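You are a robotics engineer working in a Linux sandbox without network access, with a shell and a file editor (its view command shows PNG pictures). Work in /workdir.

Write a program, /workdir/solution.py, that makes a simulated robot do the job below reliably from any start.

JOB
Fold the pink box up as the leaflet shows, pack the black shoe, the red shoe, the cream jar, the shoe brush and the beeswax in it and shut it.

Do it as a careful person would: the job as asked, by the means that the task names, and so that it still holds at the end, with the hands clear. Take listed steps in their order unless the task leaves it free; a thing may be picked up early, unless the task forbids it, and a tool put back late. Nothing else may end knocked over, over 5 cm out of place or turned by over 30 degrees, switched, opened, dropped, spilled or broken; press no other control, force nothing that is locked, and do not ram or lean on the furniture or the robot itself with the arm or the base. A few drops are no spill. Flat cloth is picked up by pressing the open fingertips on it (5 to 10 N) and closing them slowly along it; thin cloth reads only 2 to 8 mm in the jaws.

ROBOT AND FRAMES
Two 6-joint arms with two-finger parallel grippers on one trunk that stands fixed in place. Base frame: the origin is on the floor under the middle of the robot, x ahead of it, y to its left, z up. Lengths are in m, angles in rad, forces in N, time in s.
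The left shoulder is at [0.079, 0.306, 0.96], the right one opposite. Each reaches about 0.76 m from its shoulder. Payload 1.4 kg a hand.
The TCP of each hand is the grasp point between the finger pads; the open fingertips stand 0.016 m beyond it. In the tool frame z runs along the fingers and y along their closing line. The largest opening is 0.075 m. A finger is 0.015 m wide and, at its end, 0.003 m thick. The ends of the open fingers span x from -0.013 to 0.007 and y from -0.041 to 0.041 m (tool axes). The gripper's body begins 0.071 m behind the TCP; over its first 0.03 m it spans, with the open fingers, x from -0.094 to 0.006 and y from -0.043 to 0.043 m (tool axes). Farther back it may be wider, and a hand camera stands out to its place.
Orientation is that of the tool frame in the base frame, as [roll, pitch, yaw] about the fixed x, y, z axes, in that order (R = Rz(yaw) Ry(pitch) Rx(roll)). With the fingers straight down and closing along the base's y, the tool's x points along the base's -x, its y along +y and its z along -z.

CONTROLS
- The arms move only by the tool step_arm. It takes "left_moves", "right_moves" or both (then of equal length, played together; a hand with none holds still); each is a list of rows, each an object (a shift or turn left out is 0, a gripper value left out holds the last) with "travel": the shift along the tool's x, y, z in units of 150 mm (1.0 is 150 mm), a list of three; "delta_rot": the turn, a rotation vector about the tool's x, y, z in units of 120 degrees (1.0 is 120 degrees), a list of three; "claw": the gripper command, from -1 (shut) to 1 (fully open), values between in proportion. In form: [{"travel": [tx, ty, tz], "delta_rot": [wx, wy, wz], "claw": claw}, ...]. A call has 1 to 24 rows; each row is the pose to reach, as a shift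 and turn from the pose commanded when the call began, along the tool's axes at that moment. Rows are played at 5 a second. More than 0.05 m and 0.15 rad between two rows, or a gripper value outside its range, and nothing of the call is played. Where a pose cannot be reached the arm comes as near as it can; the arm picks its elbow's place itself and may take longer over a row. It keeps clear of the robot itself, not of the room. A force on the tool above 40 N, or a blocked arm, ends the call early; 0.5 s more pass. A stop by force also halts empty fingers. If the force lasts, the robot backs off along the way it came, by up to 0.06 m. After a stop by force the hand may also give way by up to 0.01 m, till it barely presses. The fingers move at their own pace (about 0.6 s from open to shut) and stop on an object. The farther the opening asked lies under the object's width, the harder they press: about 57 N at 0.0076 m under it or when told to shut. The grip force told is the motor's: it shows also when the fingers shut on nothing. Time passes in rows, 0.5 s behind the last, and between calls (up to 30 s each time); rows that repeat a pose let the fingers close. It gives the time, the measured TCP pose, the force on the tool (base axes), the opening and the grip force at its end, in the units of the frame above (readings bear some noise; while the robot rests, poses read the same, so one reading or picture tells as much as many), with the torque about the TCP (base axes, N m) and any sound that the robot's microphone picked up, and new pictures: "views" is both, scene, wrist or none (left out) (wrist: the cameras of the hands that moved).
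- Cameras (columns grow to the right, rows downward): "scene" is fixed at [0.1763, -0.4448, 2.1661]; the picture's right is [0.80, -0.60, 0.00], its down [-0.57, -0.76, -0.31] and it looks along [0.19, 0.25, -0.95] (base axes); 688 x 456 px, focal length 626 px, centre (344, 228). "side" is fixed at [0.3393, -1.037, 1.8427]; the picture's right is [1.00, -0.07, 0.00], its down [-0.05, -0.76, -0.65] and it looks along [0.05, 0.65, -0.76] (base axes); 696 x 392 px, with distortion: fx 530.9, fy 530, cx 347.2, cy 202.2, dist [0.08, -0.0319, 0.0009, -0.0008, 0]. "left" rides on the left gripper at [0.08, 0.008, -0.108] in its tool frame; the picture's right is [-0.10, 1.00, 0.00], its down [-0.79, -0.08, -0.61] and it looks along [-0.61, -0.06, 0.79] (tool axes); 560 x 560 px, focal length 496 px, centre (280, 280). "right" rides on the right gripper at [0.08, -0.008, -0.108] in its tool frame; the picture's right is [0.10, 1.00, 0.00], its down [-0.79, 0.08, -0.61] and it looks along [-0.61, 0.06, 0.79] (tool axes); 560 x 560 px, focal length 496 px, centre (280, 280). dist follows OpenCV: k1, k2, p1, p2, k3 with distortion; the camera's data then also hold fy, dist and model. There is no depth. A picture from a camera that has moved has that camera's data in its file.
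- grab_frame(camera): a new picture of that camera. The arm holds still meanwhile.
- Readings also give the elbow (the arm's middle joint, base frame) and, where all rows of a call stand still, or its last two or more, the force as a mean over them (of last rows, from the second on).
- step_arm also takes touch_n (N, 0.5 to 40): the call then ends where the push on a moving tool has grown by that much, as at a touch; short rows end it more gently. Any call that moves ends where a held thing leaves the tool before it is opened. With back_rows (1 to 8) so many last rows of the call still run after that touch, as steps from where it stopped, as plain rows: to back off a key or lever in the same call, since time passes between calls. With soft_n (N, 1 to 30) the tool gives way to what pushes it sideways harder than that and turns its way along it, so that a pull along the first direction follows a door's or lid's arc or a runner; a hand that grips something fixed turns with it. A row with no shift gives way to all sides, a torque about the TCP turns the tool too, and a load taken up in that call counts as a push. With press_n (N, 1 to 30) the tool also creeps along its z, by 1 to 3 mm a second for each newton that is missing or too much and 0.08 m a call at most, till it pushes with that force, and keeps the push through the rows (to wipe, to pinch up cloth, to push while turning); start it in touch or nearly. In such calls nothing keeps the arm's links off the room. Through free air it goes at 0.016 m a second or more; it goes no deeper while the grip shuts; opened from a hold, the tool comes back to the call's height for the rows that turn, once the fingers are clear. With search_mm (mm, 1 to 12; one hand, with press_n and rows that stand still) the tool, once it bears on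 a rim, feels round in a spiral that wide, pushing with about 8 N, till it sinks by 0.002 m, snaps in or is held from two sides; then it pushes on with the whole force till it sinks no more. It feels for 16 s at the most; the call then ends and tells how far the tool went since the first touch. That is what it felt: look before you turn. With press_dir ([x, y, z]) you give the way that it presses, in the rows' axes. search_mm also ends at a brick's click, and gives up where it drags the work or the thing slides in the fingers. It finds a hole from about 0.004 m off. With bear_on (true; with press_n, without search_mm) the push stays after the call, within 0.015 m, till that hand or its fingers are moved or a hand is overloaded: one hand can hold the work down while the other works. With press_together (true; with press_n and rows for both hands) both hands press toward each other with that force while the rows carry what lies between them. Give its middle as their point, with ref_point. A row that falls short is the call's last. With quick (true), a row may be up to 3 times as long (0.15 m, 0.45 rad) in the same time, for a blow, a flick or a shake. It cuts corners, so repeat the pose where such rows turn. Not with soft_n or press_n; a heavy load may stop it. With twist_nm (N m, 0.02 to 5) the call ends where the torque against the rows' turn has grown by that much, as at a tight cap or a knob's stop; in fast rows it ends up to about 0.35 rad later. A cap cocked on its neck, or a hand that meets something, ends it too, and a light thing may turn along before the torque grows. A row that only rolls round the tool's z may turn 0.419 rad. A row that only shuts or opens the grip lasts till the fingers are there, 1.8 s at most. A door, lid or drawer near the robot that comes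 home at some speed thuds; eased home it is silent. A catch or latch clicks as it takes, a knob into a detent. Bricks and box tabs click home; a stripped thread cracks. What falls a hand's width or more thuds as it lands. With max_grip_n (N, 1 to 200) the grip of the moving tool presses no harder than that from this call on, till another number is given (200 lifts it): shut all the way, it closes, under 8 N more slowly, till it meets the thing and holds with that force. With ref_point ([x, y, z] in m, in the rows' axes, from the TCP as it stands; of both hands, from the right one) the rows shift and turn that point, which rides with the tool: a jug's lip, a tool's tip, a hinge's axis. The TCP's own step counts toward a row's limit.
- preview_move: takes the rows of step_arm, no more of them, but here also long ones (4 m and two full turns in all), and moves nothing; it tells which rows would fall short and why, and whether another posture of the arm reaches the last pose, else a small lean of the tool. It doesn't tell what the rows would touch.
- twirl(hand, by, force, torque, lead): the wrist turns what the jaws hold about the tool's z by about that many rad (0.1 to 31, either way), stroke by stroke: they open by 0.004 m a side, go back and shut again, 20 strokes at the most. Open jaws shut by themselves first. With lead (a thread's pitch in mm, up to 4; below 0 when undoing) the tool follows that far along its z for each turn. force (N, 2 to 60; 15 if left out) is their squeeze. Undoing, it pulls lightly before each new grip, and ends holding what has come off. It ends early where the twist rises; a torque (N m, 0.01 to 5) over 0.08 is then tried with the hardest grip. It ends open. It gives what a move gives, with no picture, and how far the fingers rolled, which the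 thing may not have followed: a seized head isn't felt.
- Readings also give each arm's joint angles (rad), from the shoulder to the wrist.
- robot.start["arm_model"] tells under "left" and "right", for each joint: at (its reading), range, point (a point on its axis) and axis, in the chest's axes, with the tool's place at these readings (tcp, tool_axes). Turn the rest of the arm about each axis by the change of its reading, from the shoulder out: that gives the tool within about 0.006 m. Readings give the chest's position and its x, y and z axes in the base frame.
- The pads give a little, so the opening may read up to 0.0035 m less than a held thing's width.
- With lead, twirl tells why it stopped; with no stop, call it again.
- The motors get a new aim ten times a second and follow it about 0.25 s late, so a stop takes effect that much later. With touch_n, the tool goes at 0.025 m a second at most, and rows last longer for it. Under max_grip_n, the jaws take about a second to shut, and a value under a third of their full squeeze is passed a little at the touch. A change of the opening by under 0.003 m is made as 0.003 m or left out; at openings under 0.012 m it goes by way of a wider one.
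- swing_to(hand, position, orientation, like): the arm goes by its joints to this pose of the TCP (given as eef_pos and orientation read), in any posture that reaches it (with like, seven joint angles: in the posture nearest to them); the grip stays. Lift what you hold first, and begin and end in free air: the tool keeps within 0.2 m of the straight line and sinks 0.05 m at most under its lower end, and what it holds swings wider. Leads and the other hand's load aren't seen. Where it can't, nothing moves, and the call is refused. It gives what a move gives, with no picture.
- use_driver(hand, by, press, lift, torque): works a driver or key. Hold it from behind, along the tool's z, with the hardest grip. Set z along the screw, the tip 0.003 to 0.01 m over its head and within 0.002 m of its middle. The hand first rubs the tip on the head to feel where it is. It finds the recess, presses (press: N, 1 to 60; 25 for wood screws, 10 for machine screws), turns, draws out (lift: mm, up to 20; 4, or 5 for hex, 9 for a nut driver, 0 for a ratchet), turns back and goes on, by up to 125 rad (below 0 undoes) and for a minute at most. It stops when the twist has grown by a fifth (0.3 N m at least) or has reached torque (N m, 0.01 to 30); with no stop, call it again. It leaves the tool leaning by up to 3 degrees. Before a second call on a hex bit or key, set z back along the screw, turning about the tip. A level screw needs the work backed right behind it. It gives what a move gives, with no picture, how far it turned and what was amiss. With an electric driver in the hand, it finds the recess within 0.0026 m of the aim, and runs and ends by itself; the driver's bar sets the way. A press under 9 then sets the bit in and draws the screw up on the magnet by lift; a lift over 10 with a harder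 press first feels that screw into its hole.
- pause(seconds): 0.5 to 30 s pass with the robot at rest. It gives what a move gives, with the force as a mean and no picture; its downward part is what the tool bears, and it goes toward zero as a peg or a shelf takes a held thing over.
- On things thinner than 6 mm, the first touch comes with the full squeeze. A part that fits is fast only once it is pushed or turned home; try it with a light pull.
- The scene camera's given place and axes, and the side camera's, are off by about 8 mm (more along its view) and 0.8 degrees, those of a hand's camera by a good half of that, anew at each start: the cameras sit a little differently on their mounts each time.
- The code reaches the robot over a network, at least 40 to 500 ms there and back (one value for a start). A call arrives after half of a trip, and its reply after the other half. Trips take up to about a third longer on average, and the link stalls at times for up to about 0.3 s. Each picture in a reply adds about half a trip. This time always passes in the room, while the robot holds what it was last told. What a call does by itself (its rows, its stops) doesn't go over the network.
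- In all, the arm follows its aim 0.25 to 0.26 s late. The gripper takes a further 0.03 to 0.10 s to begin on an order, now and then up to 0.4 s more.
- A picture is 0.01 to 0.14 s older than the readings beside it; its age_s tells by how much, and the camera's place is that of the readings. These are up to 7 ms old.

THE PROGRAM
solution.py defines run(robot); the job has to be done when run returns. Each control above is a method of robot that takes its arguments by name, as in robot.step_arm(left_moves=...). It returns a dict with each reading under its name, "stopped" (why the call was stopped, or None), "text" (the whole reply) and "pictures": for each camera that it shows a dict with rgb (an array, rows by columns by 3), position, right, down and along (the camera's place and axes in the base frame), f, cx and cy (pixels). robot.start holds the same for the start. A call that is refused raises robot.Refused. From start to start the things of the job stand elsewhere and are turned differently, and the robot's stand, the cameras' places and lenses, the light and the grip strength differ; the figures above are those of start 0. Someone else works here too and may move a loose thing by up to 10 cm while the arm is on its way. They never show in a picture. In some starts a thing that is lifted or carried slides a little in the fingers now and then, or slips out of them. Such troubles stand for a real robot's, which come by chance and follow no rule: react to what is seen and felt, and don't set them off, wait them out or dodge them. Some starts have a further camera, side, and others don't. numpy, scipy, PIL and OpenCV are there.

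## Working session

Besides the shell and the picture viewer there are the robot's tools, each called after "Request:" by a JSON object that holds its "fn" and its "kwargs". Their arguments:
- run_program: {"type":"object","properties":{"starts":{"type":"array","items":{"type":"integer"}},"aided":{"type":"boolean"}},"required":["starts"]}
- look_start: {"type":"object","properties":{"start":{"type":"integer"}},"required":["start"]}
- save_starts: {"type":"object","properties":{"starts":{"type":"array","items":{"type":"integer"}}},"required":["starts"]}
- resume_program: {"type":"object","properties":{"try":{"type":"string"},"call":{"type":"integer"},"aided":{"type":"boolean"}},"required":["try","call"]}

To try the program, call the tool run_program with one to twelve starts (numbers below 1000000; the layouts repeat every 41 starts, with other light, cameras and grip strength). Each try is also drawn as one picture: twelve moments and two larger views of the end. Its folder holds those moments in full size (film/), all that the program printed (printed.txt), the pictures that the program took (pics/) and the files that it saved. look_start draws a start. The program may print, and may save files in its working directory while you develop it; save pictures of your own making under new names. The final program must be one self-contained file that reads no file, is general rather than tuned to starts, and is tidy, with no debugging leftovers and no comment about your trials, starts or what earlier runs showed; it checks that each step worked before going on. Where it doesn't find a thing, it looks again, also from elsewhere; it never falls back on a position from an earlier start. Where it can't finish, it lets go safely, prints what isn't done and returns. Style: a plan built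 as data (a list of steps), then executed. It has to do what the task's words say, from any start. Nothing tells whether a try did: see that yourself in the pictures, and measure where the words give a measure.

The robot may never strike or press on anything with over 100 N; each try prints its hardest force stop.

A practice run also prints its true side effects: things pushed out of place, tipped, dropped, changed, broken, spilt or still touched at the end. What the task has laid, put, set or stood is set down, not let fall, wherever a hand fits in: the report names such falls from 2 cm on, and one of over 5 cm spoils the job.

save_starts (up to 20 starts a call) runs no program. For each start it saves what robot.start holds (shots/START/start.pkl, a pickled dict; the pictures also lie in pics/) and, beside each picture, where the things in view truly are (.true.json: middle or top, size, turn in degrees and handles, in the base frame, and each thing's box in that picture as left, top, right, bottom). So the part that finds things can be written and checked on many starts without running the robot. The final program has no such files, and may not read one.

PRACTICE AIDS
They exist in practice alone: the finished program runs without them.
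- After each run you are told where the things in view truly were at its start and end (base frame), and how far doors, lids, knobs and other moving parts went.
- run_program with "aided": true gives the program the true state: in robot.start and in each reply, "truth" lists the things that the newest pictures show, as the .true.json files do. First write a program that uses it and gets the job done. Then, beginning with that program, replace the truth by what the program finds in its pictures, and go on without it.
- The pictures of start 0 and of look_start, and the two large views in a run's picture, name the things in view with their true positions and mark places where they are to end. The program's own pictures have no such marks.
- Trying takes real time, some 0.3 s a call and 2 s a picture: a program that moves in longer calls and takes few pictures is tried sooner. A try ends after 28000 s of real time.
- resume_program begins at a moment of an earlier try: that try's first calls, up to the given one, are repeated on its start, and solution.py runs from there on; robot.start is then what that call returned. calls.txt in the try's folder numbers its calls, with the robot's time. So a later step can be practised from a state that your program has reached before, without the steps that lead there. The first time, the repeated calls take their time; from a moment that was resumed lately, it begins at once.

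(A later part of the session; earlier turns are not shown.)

```bash
cd /workdir && sed -n 345,478p runs/108_start139/log.txt | cut -c1-190; python3 - <<'E'
from vdev import *
v,W,d=V(108,139,733)
I=[overlay(v,W,2)[200:800,200:1000]]
v2,W2,d2=V(108,139,783); I.append(overlay(v2,W2,2)[200:800,200:1000])
mont(I,2)
E
```

```text
== leg [475.1 -43.7  97.4] [430.    0.   97.5] 5 of 5 left
    see 670 left 0.99
  check ['left'] True [1.2 0.1]
  676 hold miss [ 0.7 -2.6  1. ] P [-0.   0.1 -0. ] g8.7/53 SR90 FL90 FR90 BR89 FW90 WT78 IW102 BW31 WR87
    see 685 scene 0.74
    see 685 scene 0.73
  survey [437.1   4.1  97. ] SL94 SR94 FL86 FR92 BL88 BR93 FW90 WT80 IW100 BW29 LID2 WL94 WR94 FLAP70 | 429 8 z741 yaw97 t0  missing ['black shoe'] bla[5 1] red[ 8 -1] cre[11 -4] sho[10 -4] 
== DO black shoe score 12 at [437.1   4.1  97. ] Grasp l{}(0, 0, 0) c0 Grasp l{}(0, 0, 0) c4
  look black shoe 0.73 [-2. -2.  2.] 76
  look black shoe 0.65 [1. 0. 0.] 65
  696 astride miss [ 0.6  0.  -0.1] P [-0.   0.1  0.1] g75.0/0 SR90 FR90 BR89 WR87
  697 gripped miss [-0.8  0.3 -1.8] P [ 0.2 -0.3  2.1] g38.6/16 SR90 FR90 BR89 WR87
  look black shoe 0.50 [   1.     0.  -180.2] 57
  710 down miss [0.9 0.6 2.5] P [-0.3  0.2 -0.5] g38.6/16 SL90 SR90 FL90 FR90 BR89 FW89 WT78 IW101 BW32
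  look black shoe 0.58 [   3.    1. -179.] 68
    see 717 scene 0.76
    see 717 scene 0.76
  survey [440.5   5.2  96.9] SL94 SR94 FL86 FR92 BL88 BR93 FW90 WT80 IW100 BW29 LID2 WL94 WR94 FLAP70 | 433 9 z741 yaw97 t0  missing [] red[ 8 -1] cre[11 -4] sho[10 -4] bee[11 -2] bla[ 7 -3]
== STAGE 9 shut the lid
CHECKPOINT 0717 call 717 t1246 cpu87
== station [390.  75.  30.] 0.54
== leg [440.5   5.2  96.9] [390.  75.  30.] 20 of 20 right
    see 721 right 0.86
  check ['right'] True [4.8 0.2]
  724 hold miss [-1.6  0.7  0.5] P [ 0.  -0.4 -0.1] g8.7/53 SL90 FL90 FR90 BL89 FW90 WT78 IW103 BW33 WL87
    see 733 scene 0.51
    see 733 scene 0.47
    see 733 scene 0.47
    see 733 scene 0.49
Setback: the box cannot be made out
    see 734 scene 0.54
    see 734 scene 0.52
    see 734 scene 0.52
    see 734 scene 0.53
CHECKPOINT 0734 call 734 t1275 cpu93
== DO lid score 16 at [390.  75.  30.] Sweep l{} FrontPinch r{} Sweep l{} Sweep l{} Shoehorn r{sense1, along0, pitch-10}
    see 741 right 0.85
  check ['right', 'left'] True [2.6 0.1]
  744 hold miss [-0.3 -1.5 -0.2] P [ 0.1 -0.2 -0.1] g8.7/53 SL90 FL90 BL88 FW90 WT79 IW101 WL87 FLAP68
    see 746 left 0.34
    see 748 right 0.80
  check ['left', 'right'] True [1. 0.]
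  752 hooked miss [ 1.8 -1.5 -1.2] P [ 0.2 -0.3 -4.7] g49.8/0 SL90 FL90 FW90 WT79 IW102 BW91 LID12 WL87 FLAP68
  756 36 miss [-3.2  5.3 -0.7] P [-0.1 -0.3 -2. ] g49.8/0 BR90 FW89 WT79 IW100 BW91 LID54 WL87 WR87 FLAP68
  757 26 miss [-6.2  7.1 -6.3] P [ 1.1 -2.1 -5.1] g49.6/0 BL90 BR90 FW89 WT79 IW100 BW91 LID67 WL87 FLAP68
    see 761 right 0.82
  check ['right'] True [0.6 0. ]
  lid felt (np.float64(25.605607266758952), np.float64(41.95364130023684)) SL94 SR94 FL86 FR92 BL88 BR93 FW90 WT80 IW100 BW90 LID67 WL94 WR94 FLAP68 391 78 z741 yaw30 t0
  762 ('A', 23, '2.0 3.5') miss [-1.3  0.5 -0.4] P [ 0.9 -0.9 -4.2] g49.6/0 FR90 BL90 BR90 FW89 WT79 IW100 BW91 LID68 FLAP68
  762    B tip [51.7 57.8] P [ 0.1 -0.2 -0.1] g59.6/0 FR90 BL90 BR90 FW89 WT79 IW100 BW91 LID68 FLAP68
  763 ('A', 23, '1.8 4.4') miss [-1.5  0.4 -0.6] P [ 0.8 -0.9 -4.8] g49.6/0 FR90 BL90 BR90 FW89 WT79 IW100 BW91 LID68 FLAP68
  763    B tip [51.7 57.8] P [ 0.1 -0.2 -0.1] g59.6/0 FR90 BL90 BR90 FW89 WT79 IW100 BW91 LID68 FLAP68
  764 ('A', 23, '0.0 5.2') miss [-2.3 -0.8 -1.5] P [ 0.5 -0.5 -4.4] g49.6/0 FR90 BL90 BR90 FW89 WT79 IW100 BW91 LID69 FLAP68
  764    B tip [51.7 57.8] P [ 0.1 -0.2 -0.1] g59.6/0 FR90 BL90 BR90 FW89 WT79 IW100 BW91 LID69 FLAP68
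  769 ('A', 23, '-0.5 5.6') miss [-1.5 -0.2 -1.9] P [ 0.4 -0.2 -4.3] g49.6/0 FR90 BL90 BR90 FW89 WT79 IW100 BW91 LID70 FLAP68
  769    B tip [ 2.6 63.9] P [0.1 0.  0.3] g59.6/0 FR90 BL90 BR90 FW89 WT79 IW100 BW91 LID70 FLAP68
  770 ('A', 23, '-2.8 6.8') miss [-2.3 -0.6 -3.4] P [-0.  -0.  -4.1] g49.6/0 FL90 FR90 BL90 FW89 WT79 IW100 BW90 LID73 FLAP80
  770    B tip [-5.7 59. ] P [-1.8 -0.1 -0. ] g59.4/0 FL90 FR90 BL90 FW89 WT79 IW100 BW90 LID73 FLAP80
  771 ('A', 23, '-3.7 5.6') miss [-2.4 -1.5 -3.3] P [-0.2  0.1 -2.4] g49.8/0 FL90 FR90 BL90 FW89 WT79 IW100 BW90 LID73 FLAP80
  771    B tip [-5.7 58.6] P [-1.8 -0.1  0.1] g59.4/0 FL90 FR90 BL90 FW89 WT79 IW100 BW90 LID73 FLAP80
  772 ('A', 23, '-3.6 3.9') miss [-2.4 -1.2 -3.2] P [ 0.2 -0.2 -1.2] g49.6/0 FL90 FR90 BL90 FW89 WT79 IW100 BW90 LID73 FLAP80
  772    B tip [-5.8 58.6] P [-1.8 -0.1  0.1] g59.4/0 FL90 FR90 BL90 FW89 WT79 IW100 BW90 LID73 FLAP80
  773 ('A', 23, '-2.3 2.3') miss [-0.8 -2.5 -1.5] P [ 0.2 -0.3  0.1] g49.8/0 FL90 FR90 BL89 FW89 WT79 IW100 BW87 LID75 FLAP80
  773    B tip [-8.1 59.1] P [-1.4 -0.1  0.1] g59.4/0 FL90 FR90 BL89 FW89 WT79 IW100 BW87 LID75 FLAP80
  774 ('A', 23, '2.3 1.3') miss [ 6.  -7.3  5.2] P [-0.6  0.6  0.7] g49.8/0 FL90 FR90 BR89 FW89 WT79 IW100 BW86 LID76 FLAP80
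  774    B tip [-8.9 59.7] P [-1.2 -0.1  0. ] g59.4/0 FL90 FR90 BR89 FW89 WT79 IW100 BW86 LID76 FLAP80
  775 ('A', 23, '1.1 2.9') miss [ 2.8 -6.1  2.9] P [ 0.3 -0.3 -1.1] g49.8/0 FL90 FR90 BR89 FW89 WT79 IW100 BW85 LID78 FLAP81
  775    B tip [-19.7  57.6] P [-1.3 -0.4 -0.2] g59.4/0 FL90 FR90 BR89 FW89 WT79 IW100 BW85 LID78 FLAP81
  776 ('A', 22, '0.3 3.7') miss [ 1.9 -5.1  1.5] P [ 0.5 -0.6 -1.5] g49.8/0 FL90 FR90 BR89 FW89 WT79 IW100 BW85 LID80 FLAP84
  776    B tip [-23.8  55.6] P [-2.  -0.1 -0.7] g59.4/0 FL90 FR90 BR89 FW89 WT79 IW100 BW85 LID80 FLAP84
  777 ('out', False) miss [ 1.9 -5.1  1.5] P [ 0.5 -0.6 -1.5] g49.8/0 BL89 BR89 FW89 WT79 IW100 BW85 LID80 WR87 FLAP68
    see 782 right 0.04
    see 783 scene 0.19
  check ['right'] False [0. 0.]
  lid felt (np.float64(24.96818077670177), np.float64(47.03696124376414)) SL94 SR94 FL86 FR92 BL88 BR93 FW90 WT80 IW100 BW90 LID65 WL94 WR94 FLAP68 384 89 z741 yaw32 t0
  784 ('A', 23, '0.8 3.5') miss [-0.3 -0.5 -0.2] P [-0.2 -0.  -2.9] g49.8/0 BL89 BR89 FW89 WT79 IW100 BW85 LID79 WR87 FLAP68
  784    B tip [52.3 57.9] P [ 0.1  0.1 -0.3] g59.6/0 BL89 BR89 FW89 WT79 IW100 BW85 LID79 WR87 FLAP68
  789 ('A', 23, '-0.7 4.2') miss [-0.1 -0.8 -1.2] P [-0.1 -0.1 -2.7] g49.8/0 FL90 FR90 BR89 FW89 WT79 IW100 BW85 LID80 FLAP68
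  789    B tip [ 0.1 64.7] P [ 0.5 -0.4  0.6] g59.6/0 FL90 FR90 BR89 FW89 WT79 IW100 BW85 LID80 FLAP68
  790 ('A', 23, '-1.5 5.4') miss [ 0.1 -1.4 -1.7] P [ 0.1 -0.6 -3. ] g49.8/0 FL90 FR90 BR89 FW89 WT79 IW100 BW86 LID80 FLAP68
  790    B tip [-16.1  61.4] P [ 0.1 -0.1  0.2] g59.6/0 FL90 FR90 BR89 FW89 WT79 IW100 BW86 LID80 FLAP68
  791 ('A', 23, '-3.0 5.3') miss [-1.  -1.5 -2.8] P [ 0.2 -0.7 -2.3] g49.8/0 FL90 FR90 BR89 FW89 WT79 IW100 BW86 LID82 FLAP68
  791    B tip [-22.2  58.5] P [-0.9 -0.1 -0.4] g59.4/0 FL90 FR90 BR89 FW89 WT79 IW100 BW86 LID82 FLAP68
  792 ('A', 23, '-3.3 4.0') miss [-1.1 -1.9 -2.8] P [ 0.2 -0.8 -0.9] g49.8/0 FL90 FR90 BR89 FW89 WT79 IW100 BW86 LID82 FLAP68
  792    B tip [-22.2  58.5] P [-0.9 -0.1 -0.4] g59.4/0 FL90 FR90 BR89 FW89 WT79 IW100 BW86 LID82 FLAP68
  793 ('A', 23, '-0.9 2.5') miss [ 2.7 -6.7  1.3] P [-0.6  0.8  1.1] g49.8/0 FL90 FR90 BR89 FW89 WT79 IW100 BW86 LID82 FLAP68
  793    B tip [-22.3  58.5] P [-0.9 -0.1 -0.4] g59.6/0 FL90 FR90 BR89 FW89 WT79 IW100 BW86 LID82 FLAP68
  794 ('A', 22, '-0.0 2.4') miss [ 2.  -7.7  2.4] P [-0.   0.2  0.4] g49.8/0 FL90 FR90 FW89 WT79 IW100 BW85 LID81 WR87 FLAP68
  794    B tip [-32.7  58.7] P [-0.8 -0.1 -0.5] g59.6/0 FL90 FR90 FW89 WT79 IW100 BW85 LID81 WR87 FLAP68
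  795 ('out', False) miss [ 2.2 -8.   2.7] P [0.  0.1 0.3] g49.6/0 BR89 FW89 WT79 IW100 BW86 LID81 WL87 WR87 FLAP68
    see 799 right 0.03
    see 800 scene 0.14
  check ['right'] False [0. 0.]
  lid felt (np.float64(24.95513618158307), np.float64(52.11699327695864)) SL94 SR94 FL86 FR92 BL88 BR93 FW90 WT80 IW100 BW90 LID65 WL94 WR94 FLAP68 377 100 z741 yaw33 t0
  801 ('A', 23, '-1.2 3.5') miss [-1.  -0.9 -1.7] P [-0.2  0.3 -1.9] g49.8/0 BR89 FW89 WT79 IW100 BW86 LID82 WL87 WR87 FLAP67
  801    B tip [52.  56.7] P [ 0.2 -0.1  0.2] g59.6/0 BR89 FW89 WT79 IW100 BW86 LID82 WL87 WR87 FLAP67
  806 ('A', 23, '-1.3 3.3') miss [-0.8 -0.9 -1.7] P [ 0.2 -0.2 -2. ] g49.8/0 FL90 FW89 WT79 IW100 BW86 LID82 WL87 WR87 FLAP67
  806    B tip [-0.  63.8] P [ 0.5 -0.2  0.8] g59.6/0 FL90 FW89 WT79 IW100 BW86 LID82 WL87 WR87 FLAP67
  807 ('A', 23, '-1.4 4.2') miss [-1.3 -1.6 -1.8] P [ 0.5 -1.  -2.4] g49.8/0 FL90 FR90 FW89 WT79 IW100 BW86 LID82 WR87 FLAP66
  807    B tip [-18.1  60.6] P [ 0.6 -0.3  0.7] g59.6/0 FL90 FR90 FW89 WT79 IW100 BW86 LID82 WR87 FLAP66
  808 ('A', 23, '-2.3 4.2') miss [-0.7 -2.5 -2. ] P [ 0.4 -0.9 -1.5] g49.8/0 FL90 FR90 FW89 WT79 IW100 BW87 LID81 WR87 FLAP66
  808    B tip [-29.2  57.9] P [ 0.6 -0.3  0.5] g59.6/0 FL90 FR90 FW89 WT79 IW100 BW87 LID81 WR87 FLAP66
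  809 ('A', 23, '-1.8 3.2') miss [ 0.5 -4.1 -0.6] P [ 0.1 -0.4 -0.3] g49.6/0 FL90 FR90 FW89 WT79 IW100 BW88 LID78 WR87 FLAP66
  809    B tip [-29.1  58.1] P [ 0.5 -0.2  0.4] g59.6/0 FL90 FR90 FW89 WT79 IW100 BW88 LID78 WR87 FLAP66
  810 ('A', 22, '0.5 2.6') miss [ 3.4 -8.   3.4] P [-0.1  0.   0. ] g49.8/0 FL90 FR90 FW89 WT79 IW100 BW85 LID81 WR87 FLAP66
  810    B tip [-33.1  58.2] P [-0.6  0.3 -0.6] g59.6/0 FL90 FR90 FW89 WT79 IW100 BW85 LID81 WR87 FLAP66
  811 ('out', False) miss [ 3.5 -8.1  3.5] P [-0.1  0.   0. ] g49.8/0 FR90 FW89 WT79 IW100 BW86 LID81 WL87 WR87 FLAP68
    see 815 right 0.02
    see 816 scene 0.11
  check ['right'] False [0. 0.]
  lid felt (np.float64(24.594188507126795), np.float64(57.28511366994717)) SL94 SR94 FL86 FR92 BL88 BR93 FW90 WT80 IW100 BW90 LID65 WL94 WR94 FLAP68 376 103 z741 yaw33 t0
  817 ('A', 23, '-0.9 3.5') miss [-0.6  0.3 -1.9] P [-0.2  0.1 -2.2] g49.6/0 FR90 FW89 WT79 IW100 BW86 LID82 WL87 WR87 FLAP67
  817    B tip [52.8 56.9] P [ 0.  -0.2  0.1] g59.6/0 FR90 FW89 WT79 IW100 BW86 LID82 WL87 WR87 FLAP67
  822 ('A', 23, '-0.7 3.5') miss [-0.8 -0.  -1.7] P [ 0.2 -0.2 -2.5] g49.8/0 FL90 FW89 WT79 IW100 BW86 LID82 WL87 WR87 FLAP67
  822    B tip [ 0. 66.] P [ 0.4 -0.   0. ] g59.6/0 FL90 FW89 WT79 IW100 BW86 LID82 WL87 WR87 FLAP67
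  823 ('A', 23, '-2.5 4.6') miss [-0.5 -0.9 -2.9] P [ 0.1 -0.6 -1.9] g49.8/0 FL90 FR90 FW89 WT79 IW100 BW86 LID82 WR87 FLAP65
  823    B tip [-17.3  64.1] P [-0.1  0.1 -0.5] g59.6/0 FL90 FR90 FW89 WT79 IW100 BW86 LID82 WR87 FLAP65
  824 ('A', 23, '-2.1 3.5') miss [-0.4 -1.1 -2.3] P [ 0.2 -0.8 -1.1] g49.8/0 FL90 FR90 FW89 WT79 IW100 BW87 LID81 WR87 FLAP65
  824    B tip [-17.4  64.2] P [-0.1  0.1 -0.5] g59.6/0 FL90 FR90 FW89 WT79 IW100 BW87 LID81 WR87 FLAP65
  825 ('A', 23, '-0.0 2.5') miss [ 0.6 -2.3  0.2] P [ 0.6 -1.  -1.4] g49.8/0 FL90 FR90 FW89 WT79 IW100 BW88 LID78 WR87 FLAP65
  825    B tip [-17.4  64.1] P [-0.1  0.1 -0.5] g59.6/0 FL90 FR90 FW89 WT79 IW100 BW88 LID78 WR87 FLAP65
  826 ('A', 23, '0.3 3.2') miss [ 1.3 -4.5  1.4] P [ 0.6 -1.1 -1.7] g49.8/0 FL90 FR90 FW89 WT79 IW100 BW88 LID78 WR87 FLAP65
  826    B tip [-29.1  60.2] P [ 0.3 -0.4 -0. ] g59.6/0 FL90 FR90 FW89 WT79 IW100 BW88 LID78 WR87 FLAP65
  827 ('A', 22, '0.7 3.6') miss [ 1.5 -4.2  1.5] P [ 0.9 -1.5 -2.3] g49.8/0 FL90 FR90 FW89 WT79 IW100 BW88 LID79 WR87 FLAP65
  827    B tip [-34.   57.7] P [-0.2 -0.1 -0.4] g59.6/0 FL90 FR90 FW89 WT79 IW100 BW88 LID79 WR87 FLAP65
  828 ('out', False) miss [ 1.5 -4.4  1.5] P [ 0.9 -1.4 -2.2] g49.8/0 FR90 FW89 WT79 IW100 BW86 LID81 WL87 WR87 FLAP67
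    see 835 scene 0.00
    see 835 scene 0.54
    see 835 scene 0.66
  lid covers 0.81
Setback: the lid has come open again
    see 836 scene 0.89
  survey [361.8 122.2  31.9] SL94 SR94 FL86 FR92 BL88 BR92 FW90 WT80 IW100 BW94 LID5 WL94 WR94 FLAP86 | 378 104 z741 yaw32 t0 LID48 WR87 FLAP67 missing [] red[-13  18] cre[-16  18] sho[-14  
CHECKPOINT 0836 call 836 t1428 cpu97
```

View /workdir/v/a.png

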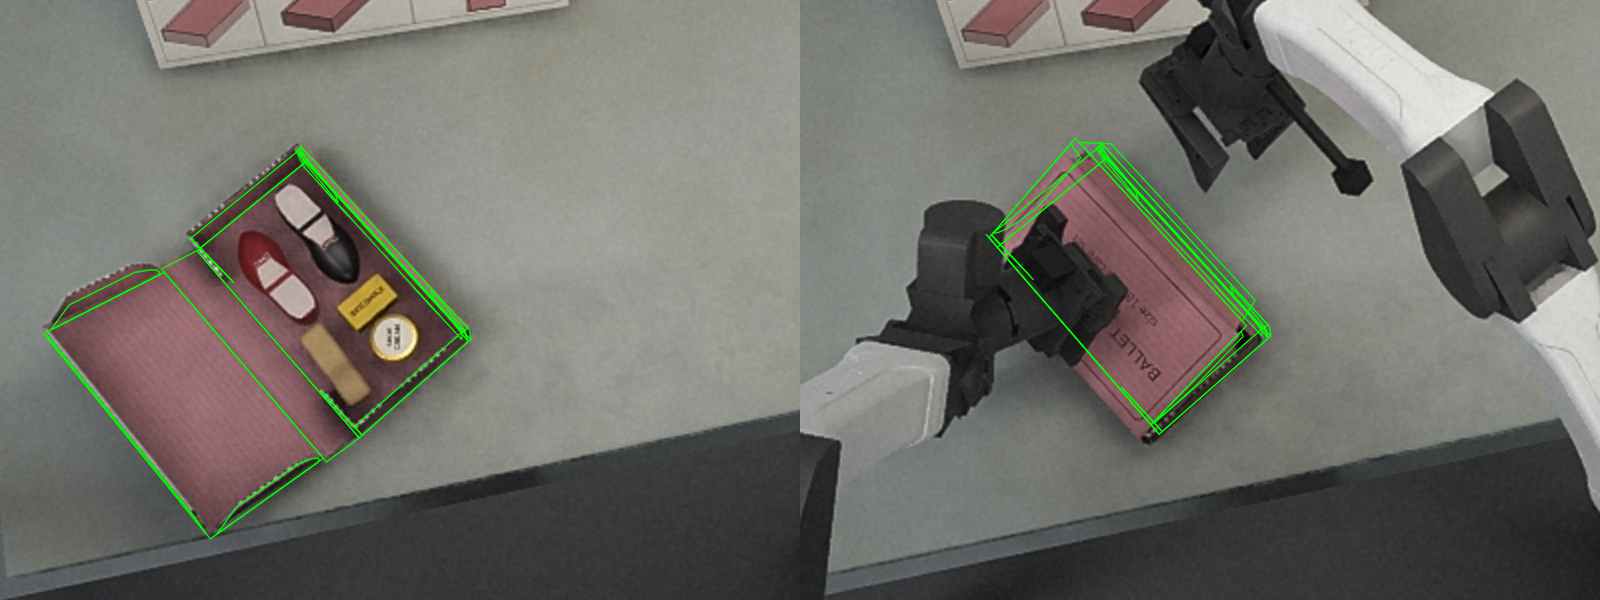

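```bash
cd /workdir && cat > t_fit.py <<'E'
from vdev import *
def dbg(run,start,call,prep=None):
    v,W,d=V(run,start,call)
    W.set_box(W.box(),4,1.5)
    if prep: prep(W)
    keep={}
    f=W._fit
    def _fit(*a):
        r=f(*a); keep['r']=r; return r
    W._fit=_fit
    sh=W.see_box(v); st=keep['r'][0]; print(call,sh,st[:3],keep['r'][3],len(keep['r'][2]), st[41:47], W.state[41:47])
    W.state=st
    rims,spots,normals=W._outline(v,st,5)
    off,found=find_edges(v.pink,v.clear,spots,normals,2,0.3)
    k=4; im=cv2.resize(v.raw,None,fx=k,fy=k,interpolation=cv2.INTER_CUBIC); im2=cv2.resize((np.clip(v.pink,0,1)*200*v.clear+55*v.clear).astype(np.uint8),None,fx=k,fy=k,interpolation=cv2.INTER_NEAREST); im2=np.dstack([im2]*3)
    clear=v.clear.astype(np.uint8); ex=sample(clear, spots + 4 * normals, 0, 0) * sample(clear, spots - 4 * normals, 0, 0)
    for s,o,fo,e in zip(spots,off,found,ex):
        for i in (im,im2): cv2.circle(i,tuple(((s+.5)*k).astype(int)),2,(0,255,0) if fo and abs(o)<1.3 else (255,0,0) if e else (0,0,255),-1)
    c=((spots.min(0)+spots.max(0))/2*k).astype(int); sl=np.s_[max(c[1]-440,0):c[1]+440,max(c[0]-460,0):c[0]+460]
    return [im[sl],im2[sl]]
if __name__=='__main__':
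    mont(dbg(*map(int,sys.argv[1].split(':'))),2)
E
python3 t_fit.py 108:139:733
```

```text
733 0.5125 [393.8  74.5  29.6] 320.0 186 [-1.1 -0.4  4.3  0.4 -0.3  0.6] [-1.  -0.4  4.3  0.4 -0.3  0.6]
```

View /workdir/v/a.png

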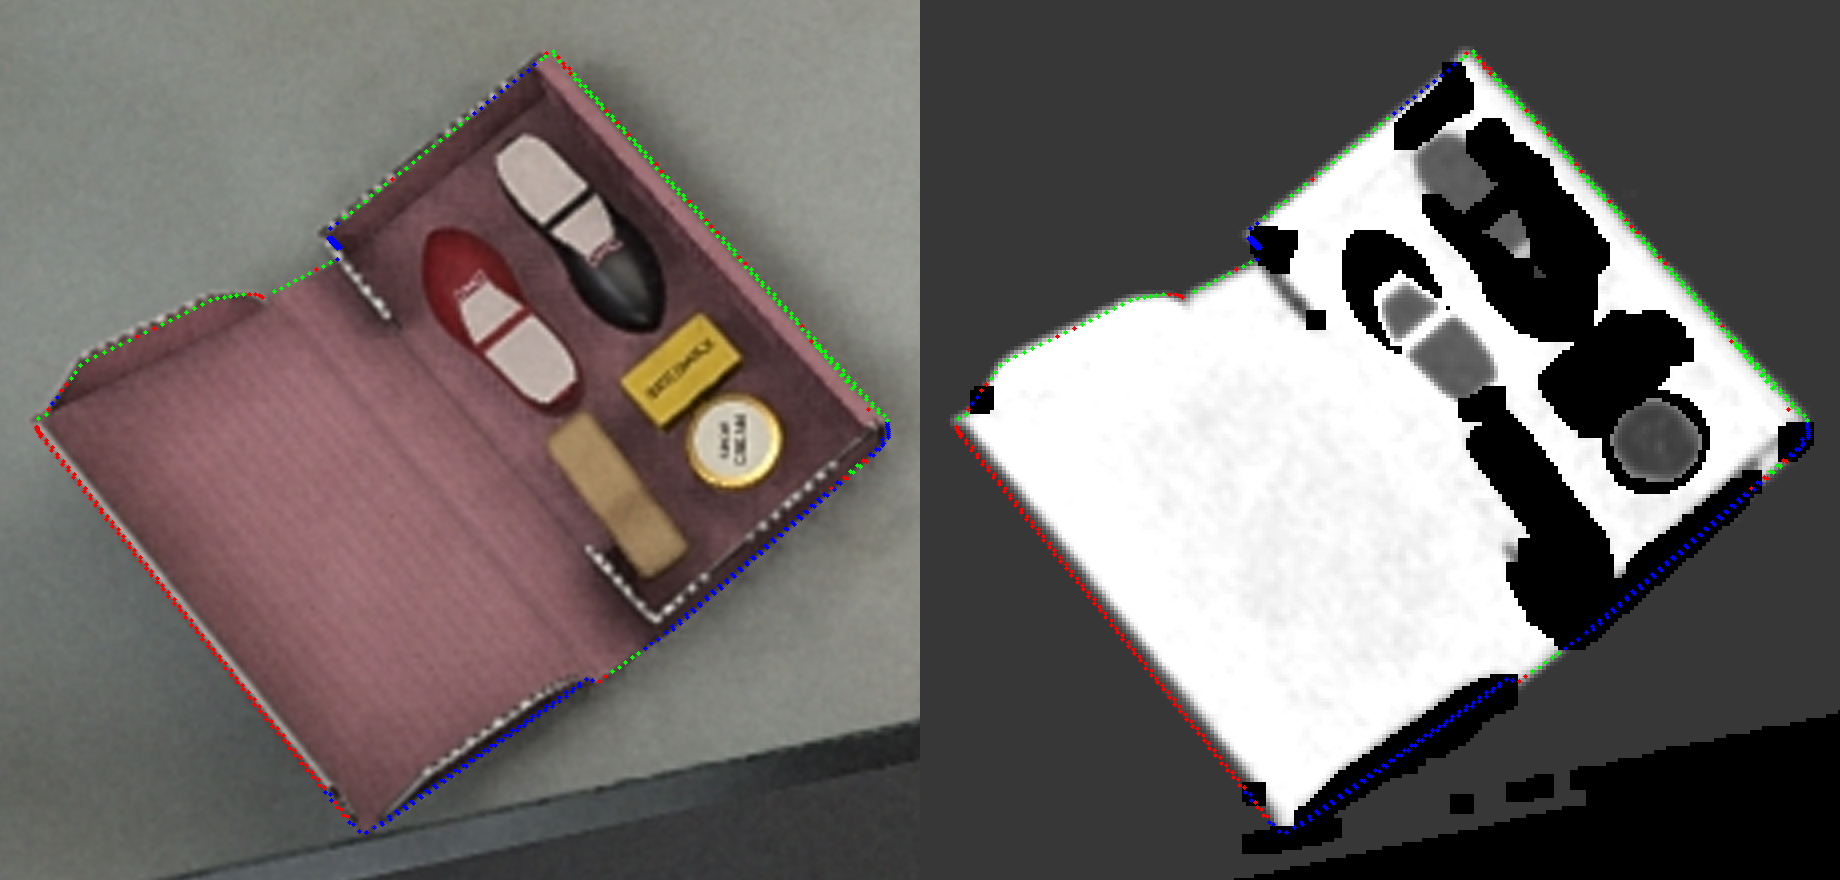

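```bash
cd /workdir && cat > t_edge.py <<'E'
from vdev import *
import inspect
src=open('src/d_see.py').read()
a=src.index('    def _outline'); b=src.index('    def see_box')
import textwrap
base=textwrap.dedent(src[a:b])
# cut-edge mask
def is_crease(name):
    pts,_=RIMS[name]; m=np.zeros(len(pts),bool)
    for other in PANELS:
        if other!=name and (PANELS[other][0]==name or PANELS[name][0]==other):
            m|=cKDTree(RIMS[other][0]).query(pts)[0]<2.6
    return m
CUT={n:~is_crease(n) for n in PANELS}
def make(k):
    s=base.replace("points = points + np.sign(across[:, 2:]) * (0, 0, CARD / 2)","sg = np.sign(across[:, 2:]); points = points + np.where(CUT[name][:, None], sg + %f*(np.sign(eye[2]-1.5)-sg), sg) * (0, 0, CARD / 2)"%k)
    g=dict(globals()); exec(s,g); return g['_outline']
M={k:make(k) for k in (0,0.5,1)}
run,start=int(sys.argv[1]),int(sys.argv[2])
rows=[]
for f in sorted(glob.glob(f'runs/{run:03d}_start{start}/view_*.pkl'))[::int(sys.argv[3])]:
    out=[]
    for k,m in M.items():
        v,W,d=saved_view(f); World._outline=m
        if d['call']<4: break
        W.set_box(W.box(),4,1.5); keep={}; ff=W._fit
        def _fit(*a):
            r=ff(*a); keep['r']=r; return r
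        W._fit=_fit; sh=W.see_box(v); mi=keep['r'][2]
        out.append((sh,np.median(abs(mi)) if len(mi) else 9,*keep['r'][0][:2]))
    if out and max(o[0] for o in out)>0.45:
        o=np.array(out); print(d['call'],d['camera'][0],'share',np.round(o[:,0],2)*100,'med',np.round(o[:,1]*100),'d',o[2,2:]-o[0,2:]); rows.append((d['camera']=='scene',*o[:,0],*o[:,1]))
r=np.array(rows); np.set_printoptions(precision=3)
print(r[r[:,0]==1].mean(0),r[r[:,0]==0].mean(0))
E
timeout 500 python3 t_edge.py 108 139 4
```

```text
18 l share [97. 97. 97.] med [ 9. 10. 13.] d [ 0.6 -0.1]
30 s share [96. 96. 97.] med [9. 8. 9.] d [-1.5 -0.5]
38 r share [87. 97. 99.] med [10. 11.  9.] d [-0.  -0.3]
50 r share [ 91. 100. 101.] med [14. 13. 11.] d [ 0.1 -1. ]
61 r share [99. 99. 97.] med [14. 14. 15.] d [ 0.2 -1. ]
90 s share [97. 97. 97.] med [10. 10. 10.] d [-0.3 -0. ]
114 r share [100. 100. 100.] med [12. 16. 19.] d [0.4 0.1]
178 s share [95. 95. 93.] med [13. 14. 17.] d [-0.3 -0.2]
215 s share [73. 72. 76.] med [23. 23. 27.] d [-0.  -0.6]
240 l share [53. 43. 20.] med [ 30.  30. 120.] d [-1.  -1.4]
263 s share [80. 73. 73.] med [22. 28. 28.] d [-0.  -0.3]
284 r share [89. 98. 94.] med [21. 16. 14.] d [-0.2 -0.4]
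315 s share [86. 86. 79.] med [12. 19. 13.] d [-0.7 -0.3]
397 l share [98. 98. 98.] med [22. 23. 20.] d [-0.   0.3]
426 r share [94. 98. 98.] med [19. 14. 14.] d [-0.1 -0. ]
460 s share [87. 87. 81.] med [24. 25. 30.] d [-2.8  0.5]
484 r share [100. 101.  99.] med [21. 18. 16.] d [0.8 1.4]
513 s share [83. 86. 84.] med [22. 24. 21.] d [-0.8 -0.5]
537 l share [93. 93. 87.] med [32. 34. 38.] d [-1.6  2. ]
590 r share [77. 72. 80.] med [10.  9.  7.] d [ 0.6 -1.9]
612 s share [86. 87. 84.] med [21. 22. 22.] d [-0.6 -0.1]
637 r share [63. 63. 63.] med [35. 38. 42.] d [-0.1 -0.1]
658 r share [106.  80.  80.] med [27.  9.  9.] d [-0.1 -0.6]
685 s share [74. 72. 66.] med [35. 46. 46.] d [-0.4 -0.1]
714 l share [102. 100.  80.] med [ 9. 10. 18.] d [ 0.1 -0.8]
734 s share [54. 54. 48.] med [30. 28. 27.] d [-0.8  0.1]
761 r share [95. 95. 95.] med [18. 17. 17.] d [-0.   0.2]
858 s share [86. 85. 90.] med [25. 27. 29.] d [-0.1 -0. ]
880 s share [88. 84. 87.] med [27. 25. 26.] d [1.3 0.5]
921 s share [50. 53. 51.] med [27. 29. 28.] d [1.3 0.5]
938 s share [86. 86. 88.] med [25. 25. 26.] d [-0.4 -0.2]
[1.    0.816 0.808 0.796 0.217 0.236 0.239] [0.    0.903 0.897 0.867 0.189 0.177 0.238]
```

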